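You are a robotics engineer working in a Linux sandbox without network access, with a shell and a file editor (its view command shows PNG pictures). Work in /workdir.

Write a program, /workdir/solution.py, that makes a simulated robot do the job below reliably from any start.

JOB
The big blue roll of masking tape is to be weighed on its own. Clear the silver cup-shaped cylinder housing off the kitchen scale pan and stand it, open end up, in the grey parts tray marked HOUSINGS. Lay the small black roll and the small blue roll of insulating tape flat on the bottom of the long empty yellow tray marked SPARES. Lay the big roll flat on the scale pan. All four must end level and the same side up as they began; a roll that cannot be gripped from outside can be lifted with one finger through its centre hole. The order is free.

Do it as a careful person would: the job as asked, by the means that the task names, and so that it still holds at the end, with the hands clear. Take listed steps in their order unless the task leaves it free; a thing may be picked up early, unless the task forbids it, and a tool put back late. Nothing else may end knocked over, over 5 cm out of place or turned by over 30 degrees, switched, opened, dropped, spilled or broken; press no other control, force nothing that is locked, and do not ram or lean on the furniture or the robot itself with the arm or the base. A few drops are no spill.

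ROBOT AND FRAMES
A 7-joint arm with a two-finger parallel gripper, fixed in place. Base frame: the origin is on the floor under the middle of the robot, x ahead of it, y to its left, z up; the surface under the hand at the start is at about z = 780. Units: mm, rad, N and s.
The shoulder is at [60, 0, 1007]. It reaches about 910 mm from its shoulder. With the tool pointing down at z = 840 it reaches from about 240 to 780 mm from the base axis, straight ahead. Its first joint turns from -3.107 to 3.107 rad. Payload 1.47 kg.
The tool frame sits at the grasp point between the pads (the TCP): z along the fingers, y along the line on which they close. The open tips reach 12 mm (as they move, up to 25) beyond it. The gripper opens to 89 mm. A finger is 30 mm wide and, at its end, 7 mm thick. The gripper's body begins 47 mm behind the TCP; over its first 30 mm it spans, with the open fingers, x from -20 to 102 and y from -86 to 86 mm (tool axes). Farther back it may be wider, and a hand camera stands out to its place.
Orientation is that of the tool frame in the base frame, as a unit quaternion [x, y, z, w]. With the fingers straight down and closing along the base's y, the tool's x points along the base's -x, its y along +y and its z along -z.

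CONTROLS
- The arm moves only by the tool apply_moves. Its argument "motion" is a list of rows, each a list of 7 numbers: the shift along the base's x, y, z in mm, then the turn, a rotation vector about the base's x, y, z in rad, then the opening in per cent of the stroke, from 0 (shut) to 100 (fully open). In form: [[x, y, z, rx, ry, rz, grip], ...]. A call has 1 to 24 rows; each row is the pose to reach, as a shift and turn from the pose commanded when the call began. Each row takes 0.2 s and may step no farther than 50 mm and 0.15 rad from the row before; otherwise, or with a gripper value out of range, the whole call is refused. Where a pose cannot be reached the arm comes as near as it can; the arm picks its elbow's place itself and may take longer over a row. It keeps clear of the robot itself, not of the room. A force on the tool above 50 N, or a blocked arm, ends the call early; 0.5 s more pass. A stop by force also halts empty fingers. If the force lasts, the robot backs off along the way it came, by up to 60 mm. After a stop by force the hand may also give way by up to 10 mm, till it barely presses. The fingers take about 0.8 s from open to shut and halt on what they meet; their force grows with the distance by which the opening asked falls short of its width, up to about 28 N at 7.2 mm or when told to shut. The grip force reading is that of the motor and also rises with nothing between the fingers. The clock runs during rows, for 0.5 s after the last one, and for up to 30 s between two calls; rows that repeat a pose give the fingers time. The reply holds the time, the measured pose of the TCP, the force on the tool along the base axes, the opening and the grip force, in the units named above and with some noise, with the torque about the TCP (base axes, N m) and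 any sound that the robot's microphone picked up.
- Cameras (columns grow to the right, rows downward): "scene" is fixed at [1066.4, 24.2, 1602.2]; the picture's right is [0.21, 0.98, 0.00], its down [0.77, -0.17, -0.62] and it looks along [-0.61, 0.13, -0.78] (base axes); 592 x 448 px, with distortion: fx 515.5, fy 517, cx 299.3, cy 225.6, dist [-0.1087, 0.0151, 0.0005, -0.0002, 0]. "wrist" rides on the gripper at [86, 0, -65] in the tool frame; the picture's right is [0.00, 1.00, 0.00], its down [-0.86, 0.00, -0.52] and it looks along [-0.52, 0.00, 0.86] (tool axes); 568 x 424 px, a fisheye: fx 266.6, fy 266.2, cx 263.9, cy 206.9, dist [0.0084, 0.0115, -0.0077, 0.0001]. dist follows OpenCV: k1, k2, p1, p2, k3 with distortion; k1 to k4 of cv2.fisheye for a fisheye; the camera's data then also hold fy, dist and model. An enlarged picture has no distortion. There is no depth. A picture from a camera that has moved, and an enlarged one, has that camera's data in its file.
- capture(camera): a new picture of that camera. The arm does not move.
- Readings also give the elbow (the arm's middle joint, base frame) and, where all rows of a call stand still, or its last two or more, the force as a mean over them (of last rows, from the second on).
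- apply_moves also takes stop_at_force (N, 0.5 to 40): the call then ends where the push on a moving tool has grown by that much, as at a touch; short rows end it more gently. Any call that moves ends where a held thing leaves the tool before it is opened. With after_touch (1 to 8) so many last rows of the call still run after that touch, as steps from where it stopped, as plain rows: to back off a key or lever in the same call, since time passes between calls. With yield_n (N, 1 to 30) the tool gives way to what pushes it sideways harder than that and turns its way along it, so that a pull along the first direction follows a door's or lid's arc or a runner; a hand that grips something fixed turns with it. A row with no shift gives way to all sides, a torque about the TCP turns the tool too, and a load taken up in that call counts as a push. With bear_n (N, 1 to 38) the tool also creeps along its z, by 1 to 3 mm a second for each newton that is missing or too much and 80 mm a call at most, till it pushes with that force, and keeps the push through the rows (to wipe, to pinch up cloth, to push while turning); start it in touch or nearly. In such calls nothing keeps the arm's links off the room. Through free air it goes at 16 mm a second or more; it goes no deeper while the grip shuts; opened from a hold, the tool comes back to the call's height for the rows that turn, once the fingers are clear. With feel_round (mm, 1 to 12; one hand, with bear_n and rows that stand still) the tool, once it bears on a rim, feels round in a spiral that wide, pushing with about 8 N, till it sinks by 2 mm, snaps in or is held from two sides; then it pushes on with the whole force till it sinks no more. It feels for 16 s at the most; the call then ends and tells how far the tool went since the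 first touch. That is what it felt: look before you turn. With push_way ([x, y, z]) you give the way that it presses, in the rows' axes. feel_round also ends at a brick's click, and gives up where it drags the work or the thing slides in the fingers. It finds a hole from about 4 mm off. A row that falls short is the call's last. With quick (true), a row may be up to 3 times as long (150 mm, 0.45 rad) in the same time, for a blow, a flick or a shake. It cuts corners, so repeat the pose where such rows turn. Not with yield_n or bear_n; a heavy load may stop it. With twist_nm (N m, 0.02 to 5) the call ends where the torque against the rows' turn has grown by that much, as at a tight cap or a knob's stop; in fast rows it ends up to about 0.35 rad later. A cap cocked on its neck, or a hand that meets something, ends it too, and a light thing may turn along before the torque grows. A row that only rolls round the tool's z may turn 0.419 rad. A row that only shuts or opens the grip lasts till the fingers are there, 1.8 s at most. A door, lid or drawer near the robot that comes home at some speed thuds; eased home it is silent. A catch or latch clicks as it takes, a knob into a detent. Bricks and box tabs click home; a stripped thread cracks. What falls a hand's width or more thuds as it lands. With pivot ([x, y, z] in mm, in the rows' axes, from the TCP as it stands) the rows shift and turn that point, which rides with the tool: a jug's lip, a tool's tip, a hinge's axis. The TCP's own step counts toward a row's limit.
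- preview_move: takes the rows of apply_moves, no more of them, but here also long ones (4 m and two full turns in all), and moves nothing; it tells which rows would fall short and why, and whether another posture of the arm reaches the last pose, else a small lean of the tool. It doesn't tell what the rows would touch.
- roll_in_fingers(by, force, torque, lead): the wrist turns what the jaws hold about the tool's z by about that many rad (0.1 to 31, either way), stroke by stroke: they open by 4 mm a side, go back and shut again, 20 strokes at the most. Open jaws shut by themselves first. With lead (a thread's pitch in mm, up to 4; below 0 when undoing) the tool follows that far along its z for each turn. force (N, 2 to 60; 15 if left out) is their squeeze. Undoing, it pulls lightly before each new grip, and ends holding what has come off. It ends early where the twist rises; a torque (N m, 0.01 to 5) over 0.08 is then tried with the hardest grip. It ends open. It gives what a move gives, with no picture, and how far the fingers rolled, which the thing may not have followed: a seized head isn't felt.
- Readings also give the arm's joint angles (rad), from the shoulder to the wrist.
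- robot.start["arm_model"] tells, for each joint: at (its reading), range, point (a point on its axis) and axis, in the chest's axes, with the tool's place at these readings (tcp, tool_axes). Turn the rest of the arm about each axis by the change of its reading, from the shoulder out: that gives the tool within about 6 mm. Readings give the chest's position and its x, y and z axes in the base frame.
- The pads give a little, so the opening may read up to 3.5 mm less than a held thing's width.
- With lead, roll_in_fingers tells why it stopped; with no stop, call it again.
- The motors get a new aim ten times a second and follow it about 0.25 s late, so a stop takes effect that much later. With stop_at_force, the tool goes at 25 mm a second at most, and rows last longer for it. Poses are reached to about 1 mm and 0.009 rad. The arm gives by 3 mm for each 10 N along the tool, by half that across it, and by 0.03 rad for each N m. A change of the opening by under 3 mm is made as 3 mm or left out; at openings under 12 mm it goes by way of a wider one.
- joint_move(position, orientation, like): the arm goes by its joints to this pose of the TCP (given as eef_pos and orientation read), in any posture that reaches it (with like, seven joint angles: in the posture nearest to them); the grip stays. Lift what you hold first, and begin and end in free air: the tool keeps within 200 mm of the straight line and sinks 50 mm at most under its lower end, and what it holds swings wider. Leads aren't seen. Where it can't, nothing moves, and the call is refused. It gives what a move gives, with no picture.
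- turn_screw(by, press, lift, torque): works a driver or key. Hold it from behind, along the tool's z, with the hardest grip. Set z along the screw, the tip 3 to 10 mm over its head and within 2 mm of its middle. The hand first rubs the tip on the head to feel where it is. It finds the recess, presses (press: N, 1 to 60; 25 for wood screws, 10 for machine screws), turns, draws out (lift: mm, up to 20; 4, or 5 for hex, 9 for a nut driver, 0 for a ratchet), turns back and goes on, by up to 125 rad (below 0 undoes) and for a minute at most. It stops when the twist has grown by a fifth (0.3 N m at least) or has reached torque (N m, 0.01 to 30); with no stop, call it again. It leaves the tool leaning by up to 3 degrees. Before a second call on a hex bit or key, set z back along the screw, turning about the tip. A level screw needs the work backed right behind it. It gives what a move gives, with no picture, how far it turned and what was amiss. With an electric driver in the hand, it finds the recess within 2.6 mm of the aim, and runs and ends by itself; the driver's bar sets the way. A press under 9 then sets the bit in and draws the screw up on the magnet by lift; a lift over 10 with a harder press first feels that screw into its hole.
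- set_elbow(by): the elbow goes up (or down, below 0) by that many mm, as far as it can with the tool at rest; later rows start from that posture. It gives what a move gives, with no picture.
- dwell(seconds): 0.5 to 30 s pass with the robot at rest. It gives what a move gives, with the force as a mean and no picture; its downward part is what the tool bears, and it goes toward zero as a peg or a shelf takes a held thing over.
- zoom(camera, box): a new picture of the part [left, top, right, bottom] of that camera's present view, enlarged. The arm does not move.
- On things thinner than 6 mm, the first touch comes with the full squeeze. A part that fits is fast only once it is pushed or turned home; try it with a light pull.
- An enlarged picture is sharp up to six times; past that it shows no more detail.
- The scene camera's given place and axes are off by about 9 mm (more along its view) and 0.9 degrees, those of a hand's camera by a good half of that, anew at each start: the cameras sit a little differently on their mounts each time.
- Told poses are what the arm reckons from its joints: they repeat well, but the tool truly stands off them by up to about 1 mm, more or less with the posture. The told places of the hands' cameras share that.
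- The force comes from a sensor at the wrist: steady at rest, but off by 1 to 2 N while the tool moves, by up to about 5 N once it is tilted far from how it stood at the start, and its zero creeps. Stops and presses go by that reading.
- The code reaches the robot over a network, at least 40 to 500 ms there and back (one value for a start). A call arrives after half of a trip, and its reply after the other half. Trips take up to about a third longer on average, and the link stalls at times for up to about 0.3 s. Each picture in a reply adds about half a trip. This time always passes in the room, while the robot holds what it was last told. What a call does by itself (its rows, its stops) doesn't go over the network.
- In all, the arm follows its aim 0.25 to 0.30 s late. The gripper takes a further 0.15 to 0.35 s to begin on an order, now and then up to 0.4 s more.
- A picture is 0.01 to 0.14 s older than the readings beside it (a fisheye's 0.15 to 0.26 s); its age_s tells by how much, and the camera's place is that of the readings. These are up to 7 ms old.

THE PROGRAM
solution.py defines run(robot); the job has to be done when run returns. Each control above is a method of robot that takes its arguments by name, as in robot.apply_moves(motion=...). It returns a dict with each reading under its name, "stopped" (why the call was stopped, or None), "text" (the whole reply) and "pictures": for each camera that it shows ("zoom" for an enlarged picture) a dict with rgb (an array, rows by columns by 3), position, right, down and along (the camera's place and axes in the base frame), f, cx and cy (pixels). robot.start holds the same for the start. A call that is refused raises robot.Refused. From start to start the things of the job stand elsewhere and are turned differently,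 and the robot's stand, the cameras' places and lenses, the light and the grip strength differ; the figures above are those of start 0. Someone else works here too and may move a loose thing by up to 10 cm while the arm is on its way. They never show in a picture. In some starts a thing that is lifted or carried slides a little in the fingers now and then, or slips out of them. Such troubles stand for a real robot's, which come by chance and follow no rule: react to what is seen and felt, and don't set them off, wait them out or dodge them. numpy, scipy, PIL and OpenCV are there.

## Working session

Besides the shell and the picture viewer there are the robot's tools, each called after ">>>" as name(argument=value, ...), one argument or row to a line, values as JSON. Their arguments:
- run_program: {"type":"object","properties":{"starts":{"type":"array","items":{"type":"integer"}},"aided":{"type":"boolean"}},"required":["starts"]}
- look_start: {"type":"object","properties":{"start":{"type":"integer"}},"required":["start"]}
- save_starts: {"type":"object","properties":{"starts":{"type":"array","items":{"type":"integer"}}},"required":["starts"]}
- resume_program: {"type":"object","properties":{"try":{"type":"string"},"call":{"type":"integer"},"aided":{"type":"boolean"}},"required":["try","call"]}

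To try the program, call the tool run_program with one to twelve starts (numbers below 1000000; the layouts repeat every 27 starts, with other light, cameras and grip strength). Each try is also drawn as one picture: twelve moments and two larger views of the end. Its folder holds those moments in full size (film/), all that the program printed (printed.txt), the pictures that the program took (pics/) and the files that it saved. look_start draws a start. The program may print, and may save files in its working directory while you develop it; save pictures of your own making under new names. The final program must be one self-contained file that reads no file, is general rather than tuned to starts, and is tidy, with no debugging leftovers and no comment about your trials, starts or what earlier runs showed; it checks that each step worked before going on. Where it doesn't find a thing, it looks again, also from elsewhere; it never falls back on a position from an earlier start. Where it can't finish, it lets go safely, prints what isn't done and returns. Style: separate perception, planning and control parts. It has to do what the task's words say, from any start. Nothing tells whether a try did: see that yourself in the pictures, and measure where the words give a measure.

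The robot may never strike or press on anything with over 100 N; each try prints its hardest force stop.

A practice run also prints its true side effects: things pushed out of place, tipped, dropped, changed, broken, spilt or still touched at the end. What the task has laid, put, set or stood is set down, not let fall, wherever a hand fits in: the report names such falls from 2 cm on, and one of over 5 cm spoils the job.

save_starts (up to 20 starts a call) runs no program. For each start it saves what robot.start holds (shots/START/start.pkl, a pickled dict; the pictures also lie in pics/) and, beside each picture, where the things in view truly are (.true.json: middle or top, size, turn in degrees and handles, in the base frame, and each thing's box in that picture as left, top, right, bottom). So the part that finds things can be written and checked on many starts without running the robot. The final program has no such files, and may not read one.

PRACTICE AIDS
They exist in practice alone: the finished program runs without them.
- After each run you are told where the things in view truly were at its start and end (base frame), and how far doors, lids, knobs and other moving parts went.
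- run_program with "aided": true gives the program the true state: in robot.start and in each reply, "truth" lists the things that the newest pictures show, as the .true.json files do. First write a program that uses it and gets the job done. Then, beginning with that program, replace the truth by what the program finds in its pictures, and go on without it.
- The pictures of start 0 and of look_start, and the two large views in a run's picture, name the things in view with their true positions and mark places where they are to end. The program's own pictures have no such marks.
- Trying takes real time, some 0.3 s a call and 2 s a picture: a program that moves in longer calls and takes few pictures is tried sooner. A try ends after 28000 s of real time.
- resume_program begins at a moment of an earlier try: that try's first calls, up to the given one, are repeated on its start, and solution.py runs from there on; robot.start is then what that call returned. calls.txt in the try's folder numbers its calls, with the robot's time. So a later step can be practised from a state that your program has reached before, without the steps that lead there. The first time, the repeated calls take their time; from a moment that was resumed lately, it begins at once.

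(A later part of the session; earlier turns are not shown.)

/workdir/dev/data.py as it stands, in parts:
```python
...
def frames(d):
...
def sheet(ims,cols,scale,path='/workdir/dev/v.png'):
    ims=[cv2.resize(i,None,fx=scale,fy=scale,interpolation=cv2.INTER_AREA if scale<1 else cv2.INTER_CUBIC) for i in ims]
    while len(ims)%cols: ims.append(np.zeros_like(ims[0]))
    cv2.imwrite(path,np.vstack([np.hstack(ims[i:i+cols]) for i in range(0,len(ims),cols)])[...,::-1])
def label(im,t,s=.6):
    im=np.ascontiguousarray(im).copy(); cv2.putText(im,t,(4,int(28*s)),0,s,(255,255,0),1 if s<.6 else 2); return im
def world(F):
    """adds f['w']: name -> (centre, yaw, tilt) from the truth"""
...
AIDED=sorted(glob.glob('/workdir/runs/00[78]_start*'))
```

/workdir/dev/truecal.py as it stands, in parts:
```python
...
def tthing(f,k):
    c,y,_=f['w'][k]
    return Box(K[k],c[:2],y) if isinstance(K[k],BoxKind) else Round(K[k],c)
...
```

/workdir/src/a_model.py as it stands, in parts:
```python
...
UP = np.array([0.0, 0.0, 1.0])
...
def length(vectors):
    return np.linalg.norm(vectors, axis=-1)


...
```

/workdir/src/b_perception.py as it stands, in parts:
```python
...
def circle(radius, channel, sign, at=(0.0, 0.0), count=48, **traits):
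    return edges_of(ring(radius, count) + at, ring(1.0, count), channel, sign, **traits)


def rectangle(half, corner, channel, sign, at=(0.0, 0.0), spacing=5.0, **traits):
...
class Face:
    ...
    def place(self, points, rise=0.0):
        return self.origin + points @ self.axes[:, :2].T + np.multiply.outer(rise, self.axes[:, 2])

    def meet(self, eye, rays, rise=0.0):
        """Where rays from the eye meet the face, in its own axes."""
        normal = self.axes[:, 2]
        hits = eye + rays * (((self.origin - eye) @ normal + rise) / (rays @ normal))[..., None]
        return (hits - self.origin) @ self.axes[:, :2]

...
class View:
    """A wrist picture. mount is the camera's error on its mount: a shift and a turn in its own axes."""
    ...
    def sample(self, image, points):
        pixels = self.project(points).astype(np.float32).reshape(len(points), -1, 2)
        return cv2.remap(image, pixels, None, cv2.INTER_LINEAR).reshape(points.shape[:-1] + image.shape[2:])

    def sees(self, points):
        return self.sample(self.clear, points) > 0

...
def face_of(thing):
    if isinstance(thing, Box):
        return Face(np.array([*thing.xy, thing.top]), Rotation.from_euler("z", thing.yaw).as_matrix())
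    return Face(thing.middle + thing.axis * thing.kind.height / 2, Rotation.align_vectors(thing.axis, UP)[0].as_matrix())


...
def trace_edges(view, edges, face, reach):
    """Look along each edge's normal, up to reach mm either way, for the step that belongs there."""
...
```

```bash
cd /workdir; cat src/d_control.py; cat dev/aided_job.py; cat dev/log_tail.py
```

```text
# ===================================================================================== control

class Arm:
    """Moves the tool along straight legs and keeps track of the pose that was last commanded."""

    ROWS = 20
    TURN_STEP = 0.13

    def __init__(self, robot):
        self.robot = robot
        self.reading = robot.start
        self.grip = STROKE
        self._take_over_measured_pose()

    @property
    def position(self):
        return np.array(self.reading["eef_pos"], float)

    @property
    def opening(self):
        return self.reading["opening"]

    def _take_over_measured_pose(self):
        self.rotation = Rotation.from_quat(self.reading["orientation"])
        camera_side = self.rotation.apply([1.0, 0.0, 0.0])
        self.pose = Pose(self.position, np.arctan2(camera_side[1], camera_side[0]), -np.arcsin(camera_side[2]))

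    def _steps(self, legs, step):
        """Poses along the legs, one a row. The tool turns the way that the last joint has room for."""
        last_joint = self.reading["joint angles"][6]
        start, twist = self.pose, last_joint + wrap(self.pose.twist - last_joint)
        poses = []
        for end in legs:
            swing = wrap(azimuth(end.position) - azimuth(start.position))
            turn = np.hypot(abs(swing - (end.twist - twist)) + 0.3 * abs(swing), end.lean - start.lean)
            count = max(1, int(np.ceil(max(length(end.position - start.position) / step, turn / self.TURN_STEP))))
            for part in np.arange(1, count + 1) / count:
                position = start.position + part * (end.position - start.position)
                heading = azimuth(position) - twist - part * (end.twist - twist)
                poses.append(Pose(position, heading, start.lean + part * (end.lean - start.lean)))
            start, twist = end, end.twist
        return poses

    def _send(self, poses, **options):
        """One call of rows. True if the tool got to the last of them without a stop."""
        grip = float(np.clip(100 * self.grip / STROKE, 0, 100))
        rows = [np.r_[pose.position - self.pose.position, (pose.rotation * self.rotation.inv()).as_rotvec(), grip].tolist()
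                for pose in poses]
        self.reading = self.robot.apply_moves(motion=rows, **options)
        self.pose, self.rotation = poses[-1], poses[-1].rotation
        miss = length(self.position - self.pose.position)
        if self.reading["stopped"] or miss > 2.5 or "out of reach" in self.reading["text"]:
            self._take_over_measured_pose()
        return not self.reading["stopped"] and miss < 4.0

    def move(self, *legs, step=40.0, opening=None, **options):
        """Go through the given poses. False if the arm was stopped or fell short."""
        if opening is not None:
            self.grip = opening
        poses = self._steps(legs, step)
        return all(self._send(poses[first:first + self.ROWS], **options) for first in range(0, len(poses), self.ROWS))

    def feel_to(self, pose, force=4.0, step=3.0):
        """Go slowly to the pose and stop at a touch. True if nothing was touched."""
        return self.move(pose, step=step, stop_at_force=force)

    def rise_to(self, z):
        return self.pose.position[2] >= z or self.move(self.pose.at_height(z), step=20.0)

    def set_opening(self, opening):
        self.grip = opening
        self._send([self.pose])

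    def raise_elbow(self):
        try:
            self.reading = self.robot.set_elbow(by=200)
        except self.robot.Refused:
            return
        self._take_over_measured_pose()

    def picture(self):
        """A wrist picture with the readings that go with it, taken once the arm is at rest."""
        reply = self.robot.capture(camera="wrist")
        return reply["pictures"]["wrist"], self.reading


TAG=[None]
def reachable(P,heading,lean):
    w=P+247*np.r_[np.sin(lean)*direction(heading),np.cos(lean)]-SHOULDER
    r=length(w[...,:2])
    return (np.hypot(r-76,w[...,2])<642)&(r>240)&(np.abs(wrap(azimuth(P)-heading))<2.85)
def finger_pts(op,heading):
    a=op/2
    pts=[(x,s*y) for s in(1,-1) for x,y in [(-16,a),(0,a),(16,a),(-16,a+7.5),(16,a+7.5),(-8,a+14.5),(0,a+14.5),(8,a+14.5)]]
    return turned(np.array(pts),heading)
class T:
    def __init__(s,robot,arm): s.r=robot; s.a=arm; s.w={}; s.upd(robot.start['truth'])
    def look(s,tag):
        TAG[0]=tag; rep=s.r.capture(camera='wrist'); s.upd(rep['truth'])
    def upd(s,tr):
        first=not s.w
        for t in tr:
            n=t['name']; k=None
            if n=='spares tray': k=SPARES; o=Box(k,np.array(t['top'][:2]),np.radians(t['yaw']))
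            elif n=='housings tray': k=HOUSINGS; o=Box(k,np.array(t['top'][:2]),np.radians(t['yaw']))
            elif n=='kitchen scale pan':
                k=SCALE; y=np.radians(t['yaw']+90); o=Box(k,np.array(t['top'][:2])-18*direction(y),y)
            elif n in('masking tape','insulating tape','cylinder housing'):
                c=np.array(t['centre'])
                if n=='masking tape': k=BIG
                elif n=='insulating tape':
                    k=(BLACK if c[2]>800 else BLUE) if first else min((BLACK,BLUE),key=lambda q:length(s.w[q].middle-c))
                else:
                    dk=s.w[HOUSINGS].to_base(np.array([47,-23.])) if HOUSINGS in s.w else None
                    k=HOUSING if (c[2]>800 or length(dk-c[:2])>20) else DARK_HOUSING
                o=Round(k,c)
                if t['tilt']>3: print('   tilt',k.name,t['tilt'],c)
            if k:
                if k in s.w and length(s.w[k].xy-o.xy)>8: print('   MOVED',k.name,np.round(s.w[k].xy),'->',o.xy,t['yaw'],TAG[0])
                s.w[k]=o
        s.w[BUTTON]=Round(BUTTON,np.r_[s.w[SCALE].to_base(BUTTON_PLACE),800])
H=np.radians(np.arange(0,360,5))
def best(spots,z,op,obst,radius,leans,pref):
    b=None
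    for lean in leans:
        for h in H:
            P=np.c_[spots,np.full(len(spots),z+40)]
            pts=spots[:,None]+finger_pts(op,h)
            c=np.full(len(spots),12.0)
            for o in obst:
                c=np.minimum(c,o.gap(pts).min(1))
                if radius: c=np.minimum(c,o.gap(spots)-radius)
            sc=c-15*lean-0.5*np.abs(wrap(azimuth(P)-h)-pref)-1000*~reachable(P,h,lean)-100*((spots+115*direction(h))[:,0]>np.maximum(spots[:,0]+30,690))
            i=sc.argmax()
            if b is None or sc[i]>b[0]: b=(sc[i],Pose(np.r_[spots[i],z+16*np.sin(lean)],h,lean),c[i])
    return b[1]
def place_pose(w,k,leans,pref):
    box=w[GOALS[k]]
    g=np.stack(np.meshgrid(np.arange(-60,61,3.),np.arange(-21,22,3.)),-1).reshape(-1,2)
    if k is not HOUSING: g=g[np.abs(g[:,0])>=42]
    return best(box.to_base(g),box.floor+3+tip_reach(2*k.radius-2),2*k.radius+8,[o for q,o in w.items() if q is not k],k.radius,leans,pref)
def run(robot):
    a=Arm(robot); t=T(robot,a); w=t.w
    sg=1 if a.reading['joint angles'][6]>0 else -1
    def tw(p,phi,lean=0): p=np.array(p,float); return Pose(p,azimuth(p)-phi,lean)
    a.move(tw([470,-80,1050],sg*2.7,-0.1)); a.raise_elbow(); print(a.reading['joint angles']); t.look('survey')
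    a.move(tw([480,260,1050],-2.6,-0.1)); t.look('survey')
    for phi,z in((-2.6,900),(-1.0,960),(0.6,900)):
        xy=w[BIG].xy-50*direction(azimuth(w[BIG].xy))
        a.move(tw([*xy,z],phi)); t.look('calib')
    def lookbox(k):
        xy=w[k].xy; r=length(xy-SHOULDER[:2]); xy=xy-max(0,r-670)*direction(azimuth(xy))
        a.move(tw([*xy,930],2.8*np.sign(a.pose.twist))); t.look('box '+k.name)
    def carry(k,dest,z,off=0):
        wd=a.opening
        ok=a.move(a.pose.at_height(z),step=10)
        if ok:
            w[k].middle=a.position-[0,0,15]; t.look('lifted '+k.name)
            for i in range(3):
                p=dest()
                if i and length(p.position[:2]-a.pose.position[:2])<4: break
                ok=a.move(p.at_height(z),step=25); w[k].middle=a.position-[0,0,15]
                if not ok: break
                t.look('preplace '+k.name)
        if not ok:
            print('   LOST',k.name,a.reading['text'].replace('\n',' | ')[:200],a.reading['text'].split('\n')[-2:]); t.look('lost '+k.name)
            a.rise_to(900); a.set_opening(STROKE); t.look('lost2 '+k.name); print('   now',w[k].middle); return False
        a.feel_to(a.pose.at_height(p.position[2]-6),force=3,step=2); print(k.name,'width',wd,a.opening,'set down dz %.1f'%(a.position[2]-p.position[2]),'lean %.2f twist %.2f'%(p.lean,p.twist),a.reading['joint angles'])
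        a.set_opening(a.opening+10); a.rise_to(880); a.set_opening(STROKE); t.look('placed '+k.name)
        return True
    def small(k):
        lookbox(GOALS[k])
        lean=place_pose(w,k,(0,.1,.2,.3),a.pose.twist).lean
        for i in range(3):
            o=w[k]; op=min(STROKE,2*k.radius+20)
            p=best(o.xy[None],o.foot+3+tip_reach(2*k.radius-2),op,[v for q,v in w.items() if q is not k and v.top>o.foot+2],0,[l for l in(0,.1,.2,.3) if l>=lean],a.pose.twist)
            if i and length(p.position[:2]-a.pose.position[:2])<3: break
            a.move(p.at_height(875),opening=op); t.look('prepick '+k.name)
        if not a.feel_to(p,step=5): print('   touched',a.position); a.rise_to(875); return False
        t.look('atpick '+k.name)
        a.set_opening(0)
        if abs(a.opening-2*k.radius)>5: print('   bad grip',a.opening); a.set_opening(op); a.rise_to(875); return False
        return carry(k,lambda:place_pose(w,k,(p.lean,),a.pose.twist),p.position[2]-o.foot+{HOUSING:824,BLACK:817,BLUE:830}[k])
    def big(k):
        lookbox(SCALE)
        phi=np.sign(a.pose.twist)*np.pi/2
        for i in range(3):
            o=w[k]; u=direction(azimuth(o.xy)); p=tw([*(o.xy-46*u),875],phi)
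            if i and length(p.position[:2]-a.pose.position[:2])<3: break
            a.move(p,opening=38); t.look('prepick '+k.name)
        a.feel_to(p.at_height(808)); z=a.position[2]
        if z>820:
            a.move(p.at_height(z+2)); a.set_opening(0); p=p.shifted(np.r_[-12*u,0]); a.move(p.at_height(z+2),step=3); a.set_opening(a.opening+5)
            a.feel_to(p.at_height(808),step=2); z=a.position[2]
        a.move(p.at_height(z+1)); a.set_opening(0); print('   big grip z',z)
        def dest():
            c=w[SCALE].to_base(PAN_MIDDLE); return tw([*(c-46*direction(azimuth(c))),z+19],phi)
        return carry(k,dest,z+36)
    for k in GOALS:
        for i in range(3):
            if (big if k is BIG else small)(k): break
    a.move(tw([470,-80,1050],np.sign(a.pose.twist)*2.7,-0.1)); t.look('final')
    a.move(tw([480,260,1050],-2.6,-0.1)); t.look('final')
    for k,b in GOALS.items(): print(k.name,np.round(w[b].to_own(w[k].xy)),w[k].foot)


class _Log:
    def __init__(s, robot):
        s._r=robot; s.start=robot.start; s.Refused=robot.Refused; s.n=0; s.log=[s._strip('start',{},robot.start)]
    def _strip(s,name,kw,rep):
        d={k:v for k,v in rep.items() if k!='pictures'}
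        d['pictures']={c:{k:v for k,v in p.items() if k!='rgb'} for c,p in rep.get('pictures',{}).items()}
        d['call']=name; d['n']=s.n; d['kw']={k:(v if k!='motion' else v[-1]) for k,v in kw.items()}; d['tag']=globals().get('TAG',[None])[0]
        return d
    def __getattr__(s,name):
        f=getattr(s._r,name)
        def g(**kw):
            s.n+=1
            rep=f(**kw); s.log.append(s._strip(name,kw,rep))
            st=rep.get('stopped')
            if st and 'as much as was asked' not in st: print('  [%d] STOP'%s.n,st[:150])
            for k in rep:
                if 'out of reach' in k or 'sound' in k or 'heard' in k: print('  [%d]'%s.n,k,rep[k])
            return rep
        return g
_run=run
def run(robot):
    import pickle
    r=_Log(robot)
    try: _run(r)
    finally: pickle.dump(r.log,open('log.pkl','wb'))
```

```bash
cd /workdir; cat dev/ev1.py dev/ev1s.py dev/truecal.py dev/data.py dev/lv.py; ps aux | grep python | head; cat /tmp/bash_jobs.1000/74a22a5b8e05/rc
```

```text
from truecal import *
import time,collections
cv2.setNumThreads(1)
M=pickle.load(open('/workdir/dev/mounts.pkl','rb'))
def yaws(n,span): return Rotation.from_euler('z',np.arange(n)*span/n).as_matrix()
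def one(d):
    out=[]
    for f in world(frames(d)):
        if f['tag'].split()[0] in('lifted','atpick','lost'): continue
        v=View(f['pic'],f['reading'],M[d])
        for k,kind in K.items():
            t=tthing(f,k); fa=face_of(t); rng=length(fa.origin-v.eye); cs=(v.eye[2]-fa.origin[2])/rng
            if cs<.55 or rng>420 or v.sees(fa.place(PATTERNS[kind].points)).mean()<.5 or f['w'][k][2]>3: continue
            box=isinstance(kind,BoxKind)
            if not box and t.foot>800: continue
            t0=time.time()
            c=likely_faces(v,kind,t.xy+[20,30],130,[t.top] if box else [781.5+kind.height,798+kind.height],(yaws(120,2*np.pi) if kind is SCALE else yaws(60,np.pi)) if box else [np.eye(3)])
            for i,g in enumerate(c):
                r=fit_face(v,kind,g,SLIDE_AND_TURN if box else SLIDE_AND_RISE)
                if box: cols=[colour_on(v,r.face,rectangle(np.array(kind.half)-1.5,8,0,0).points),colour_on(v,r.face,rectangle(np.array(kind.half)-20,0,0,0).points)]
                elif 'hous' in kind.name: cols=[colour_on(v,r.face,ring(18.3)),colour_on(v,r.face,ring(5))]
                else: cols=[colour_on(v,r.face,ring(kind.hole+1.5)),colour_on(v,r.face,ring(kind.radius-5))]
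                out.append(dict(d=d,n=f['n'],tag=f['tag'],k=k,i=i,q=r.quality,shown=r.shown,err=r.face.origin-fa.origin,rng=rng,cs=cs,cols=cols,med=np.median(v.channels[...,0][v.clear>0]),t=time.time()-t0,dyaw=wrap(2*(thing_at(kind,r.face).yaw-t.yaw))/2 if box else 0))
    return out
if __name__=='__main__':
    from multiprocessing import Pool
    R=sum(Pool(2).map(one,AIDED),[]); pickle.dump(R,open('ev1.pkl','wb'))
import pickle,numpy as np
np.set_printoptions(precision=2,suppress=True,linewidth=170)
R=pickle.load(open('ev1.pkl','rb'))
P=lambda x,p=(0,2,50,98,100): np.percentile(x,p)
for k in dict.fromkeys(r['k'] for r in R):
    G={}
    for r in R:
        if r['k']==k: G.setdefault((r['d'],r['n']),[]).append(r)
    good=lambda r: np.linalg.norm(r['err'])<(5 if k in('scale','spares','housings') else 22) and abs(r['dyaw'])<.05
    T=[max([r for r in g if good(r)],key=lambda r:r['q']) for g in G.values() if any(map(good,g))]; Fa=[r for g in G.values() for r in g if not good(r) and r['shown']>.45]
    print('==',k,len(G),'found',len(T),'q',P([r['q'] for r in T]),'false q',P([r['q'] for r in Fa] or [0],(50,90,99,100)),'t %.2f'%np.mean([g[-1]['t'] for g in G.values()]))
    N=[r for r in T if r['rng']<230]; print('   near n',len(N),'q',P([r['q'] for r in N]),'xy',P([np.hypot(*r['err'][:2]) for r in N],(50,100)),'z',P([r['err'][2] for r in N]))
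    for j in(0,1):
        c=np.array([r['cols'][j] for r in T]); m=np.array([r['med'] for r in T]); print('   col',j,'R/B',P(c[:,0]/c[:,2]),'L/med',P(c.mean(1)/m),'L',P(c.mean(1),(0,50,100)))
import sys; sys.path.insert(0,'/workdir/dev')
from data import *
exec(open('/workdir/src/a_model.py').read()+open('/workdir/src/b_perception.py').read())
K=dict(big=BIG,blue=BLUE,black=BLACK,housing=HOUSING,dark=DARK_HOUSING,scale=SCALE,spares=SPARES,housings=HOUSINGS)
def tthing(f,k):
    c,y,_=f['w'][k]
    return Box(K[k],c[:2],y) if isinstance(K[k],BoxKind) else Round(K[k],c)
def truecal(F):
    m=np.zeros(6)
    fs=[f for f in F if f['tag'].split()[0] in('survey','calib','box','placed','final') or f['tag']=='prepick small blue roll']
    for reach in(8,4,1.5):
        T=[]
        for f in fs:
            v=View(f['pic'],f['reading'],m)
            for k in('big','black','blue'):
                fa=face_of(tthing(f,k))
                if length(fa.origin-v.eye)>380 or (v.eye[2]-fa.origin[2])/length(fa.origin-v.eye)<.6 or f['w'][k][2]>1: continue
                t=trace_edges(v,PATTERNS[K[k]][:96],fa,reach)
                if len(t.edges)>40: T.append((t,fa))
        def res(x):
            for t,_ in T: t.view.set_mount(x)
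            return np.concatenate([t.misses(fa) for t,fa in T])
        r=least_squares(res,m,loss='cauchy',f_scale=reach/4,x_scale=[1,1,1,.005,.005,.005]); m=r.x
    return m,np.median(abs(r.fun)),np.median(r.fun)
if __name__=='__main__':
    M={}
    for d in AIDED:
        F=world(frames(d)); m,e,b=truecal(F); M[d]=m; print(d[-11:],np.round(m[:3],1),np.round(np.degrees(m[3:]),2),round(e,2),round(b,2))
    pickle.dump(M,open('/workdir/dev/mounts.pkl','wb'))
import pickle,cv2,glob,numpy as np
def frames(d):
    L=pickle.load(open(d+'/log.pkl','rb')); files=sorted(glob.glob(d+'/pics/*_wrist.png'))
    out=[]; rd=None; i=0
    for e in L:
        if 'eef_pos' in e: rd=e
        if 'wrist' in e['pictures']:
            p=dict(e['pictures']['wrist']); 
            if i>=len(files): break
            p['rgb']=cv2.imread(files[i])[...,::-1].copy(); i+=1
            out.append(dict(pic=p,reading=rd,truth=e.get('truth'),tag=e['tag'] or 'start',n=e['n'],file=files[i-1]))
    return out
def sheet(ims,cols,scale,path='/workdir/dev/v.png'):
    ims=[cv2.resize(i,None,fx=scale,fy=scale,interpolation=cv2.INTER_AREA if scale<1 else cv2.INTER_CUBIC) for i in ims]
    while len(ims)%cols: ims.append(np.zeros_like(ims[0]))
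    cv2.imwrite(path,np.vstack([np.hstack(ims[i:i+cols]) for i in range(0,len(ims),cols)])[...,::-1])
def label(im,t,s=.6):
    im=np.ascontiguousarray(im).copy(); cv2.putText(im,t,(4,int(28*s)),0,s,(255,255,0),1 if s<.6 else 2); return im
def world(F):
    """adds f['w']: name -> (centre, yaw, tilt) from the truth"""
    w={}
    for f in F:
        first=not w; w=dict(w); tr=f['truth']
        tapes=[t for t in tr if t['name']=='insulating tape']
        for t in tr:
            n=t['name']; y=np.radians(t.get('yaw',0))
            if n=='spares tray': w['spares']=(np.array(t['top']),y,0)
            elif n=='housings tray': w['housings']=(np.array(t['top']),y,0)
            elif n=='kitchen scale pan': y+=np.pi/2; w['scale']=(np.array(t['top'])-18*np.array([np.cos(y),np.sin(y),0]),y,0)
            elif n=='masking tape': w['big']=(np.array(t['centre'])+[0,0,.4],y,t['tilt'])
        for k,t in zip(('black','blue'),tapes): w[k]=(np.array(t['centre'])+[0,0,.3],0,t['tilt'])
        hs=[t for t in tr if t['name']=='cylinder housing']; w['housing']=(np.array(hs[0]['centre'])+[0,0,.4],0,hs[0]['tilt'])
        c,y,_=w['housings']; w['dark']=(c+[47*np.cos(y)+23*np.sin(y),47*np.sin(y)-23*np.cos(y),13.4],0,0)
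        if len(hs)>1: w['dark']=(np.array(hs[1]['centre'])+[0,0,.4],0,0)
        f['w']=w
    return F
AIDED=sorted(glob.glob('/workdir/runs/00[78]_start*'))
import pickle,sys,numpy as np,glob
L=pickle.load(open(glob.glob(f'runs/{sys.argv[1]}')[0]+'/log.pkl','rb'))
a,b=int(sys.argv[2]),int(sys.argv[3])
pos=None
for e in L:
    pos=e.get('eef_pos',pos)
    if a<=e['n']<=b:
        near=[(t['name'][:3],t['centre'],t['tilt']) for t in e.get('truth',[]) if 'centre' in t and ('tape' in t['name'] or 'housing' in t['name']) and np.linalg.norm(np.array(t['centre'][:2])-pos[:2])<60]
        print(e['n'],e['call'][:7],e['tag'] if e['call']=='capture' else '',*[e.get(k,'') for k in('time','eef_pos','force','opening','gripper_force')],(e['stopped'] or '')[:60],near)
agent     1896  0.0  0.0   4320  2632 ?        S    00:25   0:00 grep pythoncat: /tmp/bash_jobs.1000/74a22a5b8e05/rc: No such file or directory
```

View /workdir/start0/pics/000_scene.png

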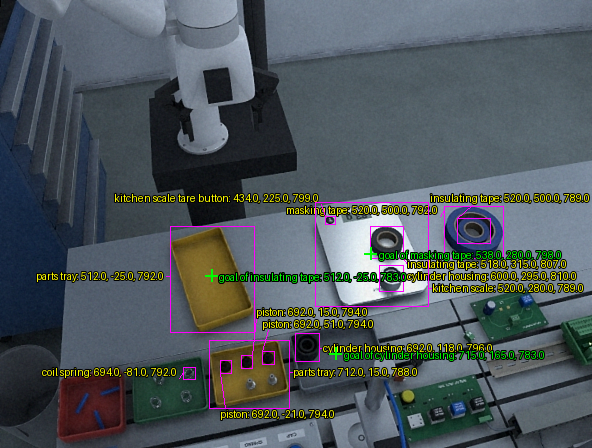

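View /workdir/start0/pics/000_wrist.png

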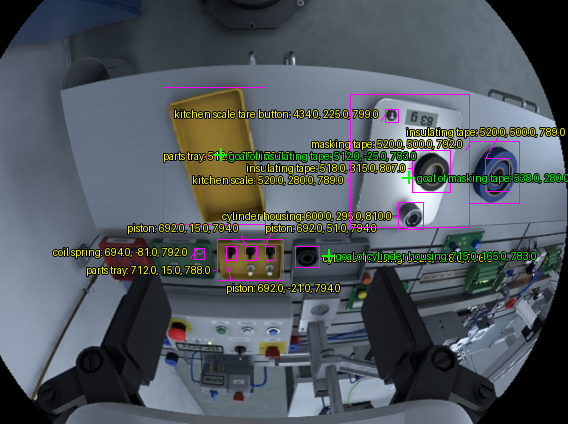

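```bash
cat /tmp/bash_jobs.1000/74a22a5b8e05/stdout | tail -80; cat /tmp/bash_jobs.1000/74a22a5b8e05/stderr | tail
```

```text
== spares 123 found 121 q [0.48 0.5  0.73 0.95 0.96] false q [0.35 0.56 0.7  0.76] t 1.34
   near n 84 q [0.48 0.49 0.67 0.84 0.85] xy [0.59 4.62] z [0. 0. 0. 0. 0.]
   col 0 R/B [1.23 1.36 2.06 2.62 2.69] L/med [0.86 0.87 0.99 1.18 1.25] L [ 77.7  115.04 157.82]
   col 1 R/B [1.74 2.02 2.64 3.4  3.45] L/med [0.35 0.41 0.6  0.88 0.98] L [ 38.04  68.44 116.62]
== black 173 found 172 q [0.69 0.75 0.91 0.97 0.98] false q [0.33 0.74 0.79 0.96] t 0.13
   near n 90 q [0.8  0.81 0.93 0.97 0.98] xy [ 0.83 21.74] z [-1.9  -1.64 -0.36  1.72  2.2 ]
   col 0 R/B [1.02 1.04 1.14 1.24 1.26] L/med [0.81 0.85 0.99 1.29 1.37] L [ 90.74 119.34 164.45]
   col 1 R/B [0.72 0.73 0.81 0.88 0.89] L/med [0.31 0.32 0.43 0.68 0.71] L [32.28 53.11 86.64]
== housing 101 found 101 q [0.55 0.62 0.81 0.89 0.9 ] false q [0.61 0.7  0.73 0.74] t 0.13
   near n 44 q [0.7  0.76 0.84 0.89 0.9 ] xy [0.76 2.59] z [-2.39 -1.74 -0.13  1.04  1.08]
   col 0 R/B [0.73 0.74 0.84 0.96 0.99] L/med [0.93 0.95 1.38 1.97 2.04] L [ 98.01 156.65 243.74]
   col 1 R/B [0.64 0.65 0.72 0.81 0.82] L/med [0.3  0.31 0.44 0.58 0.62] L [32.54 50.41 74.45]
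== scale 170 found 170 q [0.46 0.57 0.75 0.87 0.89] false q [0.32 0.4  0.48 0.57] t 4.61
   near n 85 q [0.46 0.56 0.72 0.84 0.89] xy [0.95 2.1 ] z [0. 0. 0. 0. 0.]
   col 0 R/B [0.71 0.74 0.82 0.9  0.91] L/med [0.84 0.93 1.16 1.46 1.65] L [ 87.37 145.53 203.06]
   col 1 R/B [0.61 0.69 0.82 0.9  0.92] L/med [0.84 0.86 1.14 1.46 1.58] L [ 86.85 139.79 212.68]
== big 103 found 103 q [0.84 0.85 0.95 0.98 0.98] false q [0.1  0.14 0.2  0.21] t 0.11
   near n 62 q [0.88 0.9  0.96 0.98 0.98] xy [0.6  2.28] z [-1.47 -1.43 -0.25  0.79  1.1 ]
   col 0 R/B [0.82 0.86 1.07 1.19 1.19] L/med [0.91 0.95 1.05 1.24 1.27] L [105.31 132.27 169.71]
   col 1 R/B [0.31 0.31 0.38 0.45 0.45] L/med [0.68 0.7  0.78 0.84 0.87] L [ 75.92  95.14 127.98]
== blue 114 found 114 q [0.82 0.88 0.95 0.98 0.98] false q [0.2  0.9  0.96 0.97] t 0.16
   near n 72 q [0.9  0.9  0.95 0.98 0.98] xy [0.71 2.63] z [-1.89 -1.56 -0.35  1.    2.  ]
   col 0 R/B [0.79 0.85 1.07 1.19 1.2 ] L/med [0.81 0.82 0.99 1.18 1.28] L [ 90.34 122.79 163.48]
   col 1 R/B [0.27 0.3  0.36 0.41 0.43] L/med [0.6  0.61 0.71 0.84 0.95] L [ 59.61  88.3  116.79]
== dark 78 found 78 q [0.55 0.6  0.75 0.87 0.87] false q [0.34 0.44 0.62 0.64] t 0.11
   near n 48 q [0.69 0.7  0.8  0.87 0.87] xy [0.96 2.25] z [-4.93 -3.26 -0.59  0.73  0.97]
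   col 0 R/B [0.64 0.66 0.75 0.83 0.83] L/med [0.27 0.27 0.35 0.44 0.48] L [25.64 38.25 60.3 ]
   col 1 R/B [0.42 0.47 0.6  0.75 0.78] L/med [0.03 0.03 0.05 0.09 0.1 ] L [ 2.76  5.64 13.76]
== housings 80 found 61 q [0.38 0.39 0.71 0.81 0.81] false q [0.41 0.54 0.65 0.73] t 1.05
   near n 39 q [0.46 0.55 0.73 0.81 0.81] xy [0.92 3.11] z [0. 0. 0. 0. 0.]
   col 0 R/B [0.69 0.7  0.77 0.83 0.84] L/med [0.49 0.51 0.98 1.13 1.16] L [ 56.95 103.04 141.88]
   col 1 R/B [0.68 0.69 0.75 0.82 0.82] L/med [0.35 0.35 0.62 0.81 0.85] L [39.29 64.3  95.87]

real	10m23.762s
user	18m13.110s
sys	0m6.105s
```

```bash
cd /workdir/dev; cat > ev1t.py <<'E'
from truecal import *
np.set_printoptions(precision=2,suppress=True,linewidth=170)
R=pickle.load(open('ev1.pkl','rb'))
W={}
for d in AIDED:
    f=frames(d)[0]; v=View(f['pic'],f['reading'],np.zeros(6)); px=v.rgb[v.clear>0]+1
    W[d]=np.median(px[:,0]/px[:,2])
print(np.array(list(W.values())))
import glob
print(np.array([ (lambda s:(lambda v:np.median((v.rgb[v.clear>0]+1)[:,0]/(v.rgb[v.clear>0]+1)[:,2]))(View(s['pictures']['wrist'],s,np.zeros(6))))(pickle.load(open(p,'rb'))) for p in sorted(glob.glob('../shots/*/start.pkl'))]))
good=lambda r: np.linalg.norm(r['err'])<(5 if r['k'] in('scale','spares','housings') else 22) and abs(r['dyaw'])<.05
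P=lambda x,p=(0,2,50,98,100): np.percentile(x,p)
for r in R:
    a,b=r['cols']; r['f']=np.array([a[0]/a[2]/W[r['d']],b[0]/b[2]/W[r['d']],b.mean()/a.mean(),a.mean()/r['med']])
for k in dict.fromkeys(r['k'] for r in R):
    T=[r for r in R if r['k']==k and good(r) and r['q']>.4]
    F=np.array([r['f'] for r in T]); lo,hi=np.nanpercentile(F,1,0),np.nanpercentile(F,99,0)
    print('==',k,lo,hi)
    Fa=[r for r in R if r['k']==k and not good(r) and r['shown']>.45 and (r['f']>lo*.75).all() and (r['f']<hi*1.3).all()]
    for r in sorted(Fa,key=lambda r:-r['q'])[:6]: print('   ',r['d'][-11:],r['n'],r['tag'],'q%.2f sh%.2f'%(r['q'],r['shown']),r['err'].round(),'%.2f'%r['dyaw'],r['f'],round(r['rng']))
G={}
for r in R:
    if r['k'] in('housings','spares'): G.setdefault((r['k'],r['d'],r['n']),[]).append(r)
for key,g in G.items():
    if not any(map(good,g)):
        r=min(g,key=lambda r:np.linalg.norm(r['err'])); print('MISS',key[0],r['d'][-11:],r['n'],r['tag'],'q%.2f sh%.2f'%(r['q'],r['shown']),r['err'].round(),'%.2f'%r['dyaw'],round(r['rng']),'%.2f'%r['cs'])
E
python3 ev1t.py
```

```text
[0.76 0.74 0.78 0.8  0.83 0.86 0.81 0.77 0.86 0.85 0.79 0.83 0.78 0.85]
[0.81 0.86 0.78 0.84 0.8  0.78 0.83 0.81 0.86 0.76 0.9  0.81 0.81 0.77 0.8  0.77 0.76 0.8  0.8  0.82 0.74 0.85 0.83 0.79 0.8  0.85 0.81]
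== spares [1.71 2.41 0.38 0.86] [3.12 4.35 0.85 1.2 ]
    008_start12 14 box HOUSINGS tray q0.76 sh0.67 [-1. 14.  0.] -0.01 [2.17 3.7  0.73 0.87] 315
    008_start16 0 start q0.75 sh1.00 [-9. 15.  0.] 0.01 [2.59 3.93 0.89 0.89] 306
    008_start12 14 box HOUSINGS tray q0.72 sh0.58 [  1. -10.   0.] -0.01 [2.92 3.78 0.98 0.81] 315
    008_start16 3 survey q0.70 sh0.75 [-19.  31.   0.] 0.01 [2.5  3.49 0.91 1.03] 332
    008_start32 88 final q0.69 sh1.00 [-22.   7.   0.] 0.00 [1.88 2.57 0.63 0.93] 353
    008_start10 90 final q0.69 sh1.00 [21. -8.  0.] 0.01 [1.87 2.98 0.57 0.95] 344
== black [1.34 0.97 0.32 0.82] [1.47 1.05 0.59 1.33]
    007_start23 35 prepick small black roll q0.96 sh1.00 [ 7. 24. -2.] 0.00 [1.45 0.99 0.46 0.86] 134
    008_start47 14 box HOUSINGS tray q0.77 sh1.00 [ 18. -68.  -1.] 0.00 [1.03 1.03 0.7  1.64] 281
    008_start28 16 prepick silver housing q0.70 sh1.00 [-24. -70.   0.] 0.00 [1.06 1.02 0.67 1.46] 203
    008_start16 33 prepick small black roll q0.36 sh0.95 [130.  84. -14.] 0.00 [1.   0.99 0.74 1.04] 161
    007_start23 35 prepick small black roll q0.35 sh1.00 [ 16.  35. -19.] 0.00 [1.27 1.   0.63 0.72] 134
    008_start47 0 start q0.35 sh1.00 [150.  38.  -1.] 0.00 [1.02 0.97 0.71 1.12] 394
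== housing [0.97 0.83 0.2  0.93] [1.19 0.96 0.55 2.01]
    008_start28 5 survey q0.74 sh1.00 [25. 72.  3.] 0.00 [1.42 1.06 0.61 1.04] 314
    008_start28 5 survey q0.74 sh1.00 [25. 72.  3.] 0.00 [1.42 1.06 0.61 1.04] 314
    008_start51 5 survey q0.72 sh1.00 [-71.  -2.   1.] 0.00 [1.39 1.06 0.65 1.  ] 342
    008_start51 5 survey q0.72 sh1.00 [-71.  -2.   1.] 0.00 [1.4  1.06 0.65 1.  ] 342
    008_start16 5 survey q0.71 sh1.00 [-79. -17.  -0.] 0.00 [1.36 1.04 0.64 1.  ] 346
    008_start16 5 survey q0.70 sh1.00 [-79. -17.  -1.] 0.00 [1.36 1.04 0.64 1.  ] 346
== scale [0.97 0.81 0.78 0.9 ] [1.07 1.07 1.13 1.52]
    008_start14 35 prepick small black roll q0.57 sh0.57 [ -1. -31.   0.] -0.00 [1.05 1.04 0.99 1.1 ] 152
    /007_start3 7 calib q0.55 sh0.66 [-0. -4.  0.] -0.05 [1.01 1.03 1.05 0.96] 268
    008_start16 49 prepick big blue roll q0.53 sh0.53 [ 0. -7.  0.] -0.08 [0.99 0.98 0.97 0.87] 201
    008_start67 78 lost2 big blue roll q0.49 sh0.54 [-1.  4.  0.] 0.07 [0.97 1.   0.97 0.91] 208
    008_start67 7 calib q0.48 sh0.70 [-0. -5.  0.] -0.06 [0.98 1.   1.04 0.93] 267
    008_start19 9 calib q0.48 sh0.68 [ 1. -7.  0.] -0.09 [1.   1.02 1.07 0.95] 264
== big [1.09 0.41 0.66 0.95] [1.47 0.53 0.8  1.26]
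== blue [1.08 0.37 0.64 0.82] [1.44 0.51 0.8  1.19]
    /008_start8 51 prepick big blue roll q0.21 sh0.85 [-13. -16.  21.] 0.00 [0.81 0.56 0.95 0.75] 172
    007_start23 13 calib q0.21 sh1.00 [ 2. 10. 33.] 0.00 [0.85 0.55 0.98 0.79] 176
    /008_start8 13 calib q0.20 sh1.00 [-7. -6. 31.] 0.00 [0.83 0.55 0.98 0.77] 175
    008_start47 11 calib q0.20 sh1.00 [-4. -5. 36.] 0.00 [0.82 0.53 0.98 0.79] 177
    007_start23 55 prepick big blue roll q0.20 sh0.86 [-15. -13.  17.] 0.00 [0.87 0.56 0.98 0.74] 174
    /008_start4 53 prepick big blue roll q0.19 sh0.85 [-14. -15.  24.] 0.00 [0.9  0.53 0.92 0.77] 163
== dark [0.88 0.58 0.09 0.27] [0.98 0.92 0.3  0.48]
    /007_start3 24 preplace silver housing q0.38 sh1.00 [-1. 19. 16.] 0.00 [0.91 0.78 0.31 0.52] 106
    007_start23 25 preplace silver housing q0.37 sh1.00 [-15.   0.  18.] 0.00 [0.93 0.84 0.29 0.52] 114
    /007_start3 30 placed silver housing q0.35 sh1.00 [ 0. 18. 20.] 0.00 [0.96 0.85 0.37 0.47] 126
    007_start23 18 prepick silver housing q0.35 sh1.00 [-30.   9.  17.] 0.00 [0.91 0.79 0.36 0.28] 216
    /008_start4 23 preplace silver housing q0.33 sh1.00 [-15.   8.  20.] 0.00 [0.92 0.79 0.19 0.53] 120
    008_start19 25 preplace silver housing q0.33 sh1.00 [-10.  -7.  20.] 0.00 [0.96 0.85 0.28 0.5 ] 110
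== housings [0.92 0.87 0.49 0.51] [0.98 0.99 0.84 1.14]
    /008_start8 16 box HOUSINGS tray q0.73 sh1.00 [-7.  0.  0.] -0.01 [0.97 0.95 0.72 1.04] 221
    008_start14 58 box scale q0.68 sh0.89 [120.  15.   0.] 1.55 [1.03 1.09 1.05 1.02] 231
    008_start67 28 box HOUSINGS tray q0.65 sh1.00 [  0. -20.   0.] 0.01 [1.06 0.95 0.82 1.04] 211
    008_start14 18 prepick silver housing q0.65 sh0.70 [-1. 15.  0.] 0.00 [0.95 0.93 0.89 0.72] 226
    /007_start3 14 box HOUSINGS tray q0.65 sh1.00 [-12.  -4.   0.] -0.01 [0.97 0.95 0.8  0.88] 238
    008_start14 16 box HOUSINGS tray q0.64 sh0.86 [123.  -0.   0.] 1.55 [1.03 1.02 1.07 1.03] 208
MISS housings 007_start23 18 prepick silver housing q0.44 sh0.76 [-6.  3.  0.] 0.10 233 0.55
MISS housings 007_start23 53 box scale q0.42 sh1.00 [-7.  1.  0.] 0.05 324 0.60
MISS spares 007_start23 84 preplace small blue roll q0.52 sh0.83 [-5. -2.  0.] 0.00 165 0.69
MISS housings /007_start3 14 box HOUSINGS tray q0.65 sh1.00 [-12.  -4.   0.] -0.01 238 0.80
MISS housings /007_start3 24 preplace silver housing q0.39 sh0.91 [6. 3. 0.] -0.03 127 0.70
MISS housings 008_start10 20 prepick silver housing q0.43 sh0.72 [-6.  4.  0.] 0.06 251 0.56
MISS spares 008_start12 14 box HOUSINGS tray q0.72 sh0.58 [  1. -10.   0.] -0.01 315 0.62
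MISS housings 008_start14 3 survey q0.57 sh0.82 [  1. -11.   0.] -0.00 419 0.76
MISS housings 008_start14 44 prepick small black roll q0.46 sh0.81 [-1.  6.  0.] -0.03 173 0.79
MISS housings 008_start14 97 final q0.53 sh0.81 [  2. -10.   0.] -0.00 419 0.76
MISS housings 008_start16 0 start q0.48 sh1.00 [-5. -1.  0.] 0.03 416 0.67
MISS housings 008_start16 16 prepick silver housing q0.54 sh0.64 [-19.   1.   0.] -0.01 252 0.59
MISS housings 008_start16 47 box scale q0.40 sh1.00 [-3.  1.  0.] 0.05 329 0.62
MISS housings 008_start19 31 placed silver housing q0.54 sh1.00 [-6.  0.  0.] 0.00 163 0.86
MISS housings 008_start28 47 box scale q0.41 sh1.00 [-1. -1.  0.] 0.06 324 0.61
MISS housings 008_start32 49 box scale q0.43 sh1.00 [-3.  1.  0.] 0.06 334 0.59
MISS housings 008_start51 47 box scale q0.44 sh1.00 [-5.  2.  0.] 0.04 331 0.62
MISS housings 008_start67 16 prepick silver housing q0.39 sh0.75 [-4.  2.  0.] 0.07 238 0.58
MISS housings 008_start67 26 lost2 silver housing q0.43 sh0.84 [-3.  1.  0.] 0.07 249 0.66
MISS housings 008_start67 30 prepick silver housing q0.37 sh0.76 [-5.  4.  0.] 0.10 240 0.58
MISS housings /008_start8 16 box HOUSINGS tray q0.73 sh1.00 [-7.  0.  0.] -0.01 221 0.88
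```

```bash
cd /workdir/dev; cat > rect.py <<'E'
from truecal import *
M=pickle.load(open('/workdir/dev/mounts.pkl','rb'))
def getf(name,n):
    d=[d for d in AIDED if d.endswith(name)][0]
    f=[f for f in world(frames(d)) if f['n']==n][0]
    return d,f,View(f['pic'],f['reading'],M[d])
def rect(v,fa,hx,hy,s=2.0,gain=1.5):
    g=np.stack(np.meshgrid(np.arange(-hx,hx,1/s),np.arange(-hy,hy,1/s)),-1)
    P=fa.place(g); im=v.sample(v.rgb,P)*gain; m=v.sees(P); im[~m]=im[~m]*[1.5,.6,.6]+[30,0,0]
    return np.clip(im,0,255).astype(np.uint8)
if __name__=='__main__':
    ims=[]
    for name,n in [('start3',14),('start8',16),('start19',31),('start14',16),('start14',18),('start67',28),('start3',24),('start16',16),('start23',18)]:
        d,f,v=getf(name,n); fa=face_of(tthing(f,'housings')); im=rect(v,fa,110,85)
        for sx in(1,-1):
            for sy in(1,-1): cv2.circle(im,(int(2*(110+sx*73)),int(2*(85+sy*50))),2,(255,0,0),-1)
        e=fa.meet(v.eye,-UP); cv2.line(im,(220,170),tuple((np.array([220,170])+e*.2).astype(int).tolist()),(0,255,0))
        ims.append(label(im,f'{name} {n}',.5))
    sheet(ims,3,1)
E
python3 rect.py
```

```text
(no output)
```

View /workdir/dev/v.png

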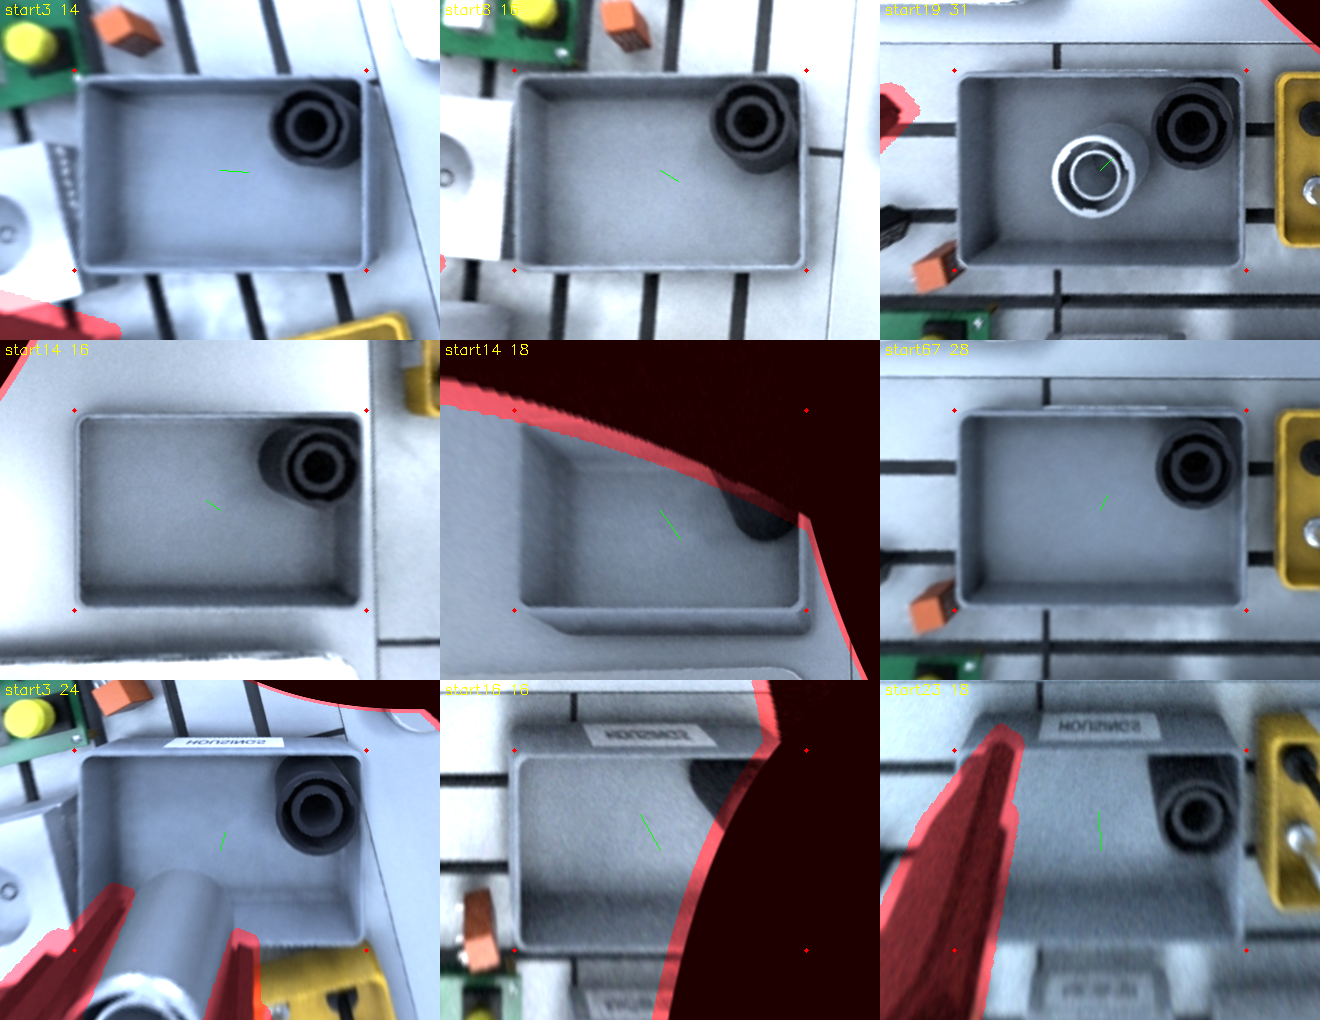

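```bash
cd /workdir/dev; python3 - <<'E'
import json,glob
t=json.load(open(glob.glob('/workdir/shots/0/pics/*wrist*.true.json')[0] if glob.glob('/workdir/shots/0/pics/*wrist*.true.json') else glob.glob('/workdir/shots/0/**/*.true.json',recursive=True)[0]))
t=t if isinstance(t,list) else t['things']
for x in t: print(x)
E
cat > dims.py <<'E'
from rect import *
def dims(k,half,ch,sign,far,z0):
    kind=K[k]; x=np.array([*half,z0,0,0],float)
    VS=[]
    for d in AIDED:
        for f in world(frames(d)):
            if f['tag'].split()[0] not in('box','placed','prepick','calib'): continue
            v=View(f['pic'],f['reading'],M[d]); t=tthing(f,k); fa=face_of(t)
            if length(fa.origin-v.eye)<260 and (v.eye[2]-800)/length(fa.origin-v.eye)>.72: VS.append((v,fa))
    for reach in(2.5,1.5,1.0):
        T=[]
        for v,fa in VS:
            tr=trace_edges(v,rectangle(x[:2],10 if k!='scale' else 22,ch,sign,at=x[3:],far_only=far,rise=x[2]),fa,reach)
            if len(tr.edges)>10: T.append((tr,fa))
        def res(p):
            out=[]
            for tr,fa in T:
                f=fa.meet(tr.view.eye,tr.rays@tr.view.axes.T,p[2]); n=tr.edges.normals
                out.append(((f-p[3:])*n).sum(1)-np.abs(n)@p[:2])
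            return np.concatenate(out)
        r=least_squares(res,x,loss='cauchy',f_scale=.4); x=r.x
    print(k,half,len(VS),x.round(2),'med',np.median(abs(r.fun)).round(2),'found',round(sum(len(t.edges) for t,_ in T)/sum(t.looked_for for t,_ in T),2))
dims('housings',(69.5,46.3),LIGHT,1,False,0)
dims('housings',(72.3,49),LIGHT,1,True,0)
dims('spares',(97,49),LIGHT,1,False,0)
dims('spares',(100,52),WARMTH,-1,True,0)
dims('scale',(109,84),LIGHT,0,False,0)
dims('scale',(109,84),LIGHT,-1,True,0)
E
python3 dims.py
```

```text
{'name': 'cylinder housing', 'centre': [600.0, 295.0, 810.0], 'size': [40.0, 40.0, 25.0], 'yaw': 96.0, 'tilt': 0, 'foot_top_z': [798.0, 823.0], 'box': [398, 202, 423, 229]}
{'name': 'housings tray', 'top': [715.0, 165.0, 783.0], 'size': [138.0, 92.0], 'yaw': -90.0}
{'name': 'insulating tape', 'centre': [518.0, 315.0, 807.0], 'size': [62.0, 62.0, 19.0], 'yaw': -90.0, 'tilt': 0, 'foot_top_z': [798.0, 817.0], 'box': [412, 150, 450, 192]}
{'name': 'spares tray', 'top': [512.0, -25.0, 783.0], 'size': [192.0, 96.0], 'yaw': -170.0}
{'name': 'insulating tape', 'centre': [520.0, 500.0, 789.0], 'size': [62.0, 62.0, 19.0], 'yaw': -90.0, 'tilt': 0, 'foot_top_z': [780.0, 799.0], 'box': [485, 158, 509, 191]}
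{'name': 'masking tape', 'centre': [520.0, 500.0, 792.0], 'size': [112.0, 112.0, 25.0], 'yaw': -90.0, 'tilt': 0, 'foot_top_z': [780.0, 805.0], 'box': [469, 141, 519, 203]}
{'name': 'kitchen scale pan', 'top': [538.0, 280.0, 798.0], 'size': [146.0, 140.0], 'yaw': -90.0}
{'name': 'parts tray', 'centre': [512.0, -25.0, 792.0], 'size': [200.0, 104.0, 24.0], 'yaw': -170.0, 'tilt': 0, 'foot_top_z': [780.0, 804.0], 'box': [163, 87, 265, 224]}
{'name': 'kitchen scale tare button', 'centre': [434.0, 225.0, 799.0], 'handles': [[434.0, 225.0, 801.0]], 'moves': 'slides', 'axis': [0.0, 0.0, -1.0], 'now': -0.0, 'shut_open': [0.0, 2.0], 'box': [385, 109, 398, 122]}
{'name': 'piston', 'centre': [692.0, 51.0, 794.0], 'size': [19.0, 19.0, 21.0], 'yaw': -90.0, 'tilt': 0, 'foot_top_z': [784.0, 805.0], 'box': [265, 246, 275, 260]}
{'name': 'piston', 'centre': [692.0, 15.0, 794.0], 'size': [19.0, 19.0, 21.0], 'yaw': -90.0, 'tilt': 0, 'foot_top_z': [784.0, 805.0], 'box': [245, 246, 256, 260]}
{'name': 'cylinder housing', 'centre': [692.0, 118.0, 796.0], 'size': [40.0, 40.0, 25.0], 'yaw': -16.0, 'tilt': 0, 'foot_top_z': [784.0, 809.0], 'box': [295, 246, 319, 267]}
{'name': 'piston', 'centre': [692.0, -21.0, 794.0], 'size': [19.0, 19.0, 21.0], 'yaw': -90.0, 'tilt': 0, 'foot_top_z': [784.0, 805.0], 'box': [226, 246, 236, 260]}
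{'name': 'kitchen scale', 'centre': [520.0, 280.0, 789.0], 'size': [170.0, 220.0, 18.0], 'yaw': -90.0, 'tilt': 0, 'foot_top_z': [780.0, 798.0], 'box': [350, 94, 469, 227]}
{'name': 'parts tray', 'centre': [712.0, 15.0, 788.0], 'size': [118.0, 92.0, 16.0], 'yaw': -90.0, 'tilt': 0, 'foot_top_z': [780.0, 796.0], 'box': [217, 239, 283, 280]}
{'name': 'coil spring', 'centre': [694.0, -81.0, 792.0], 'size': [15.0, 15.0, 17.0], 'yaw': -90.0, 'tilt': 0, 'foot_top_z': [784.0, 801.0], 'box': [194, 248, 204, 259]}
housings (69.5, 46.3) 39 [ 7.031e+01  4.727e+01 -2.600e-01 -6.000e-02  2.900e-01] med 0.37 found 0.88
housings (72.3, 49) 39 [ 7.030e+01  4.723e+01 -2.200e-01 -7.000e-02  3.700e-01] med 0.38 found 0.86
spares (97, 49) 64 [ 9.692e+01  4.915e+01  9.400e-01  6.000e-02 -1.700e-01] med 0.37 found 0.87
spares (100, 52) 64 [ 9.982e+01  5.180e+01 -7.700e-01 -8.000e-02 -2.300e-01] med 0.33 found 0.91
scale (109, 84) 71 [109.12  84.27  -0.91   0.32   0.11] med 0.49 found 0.85
scale (109, 84) 71 [108.72  83.88  -0.82   0.2    0.57] med 0.46 found 0.66
```

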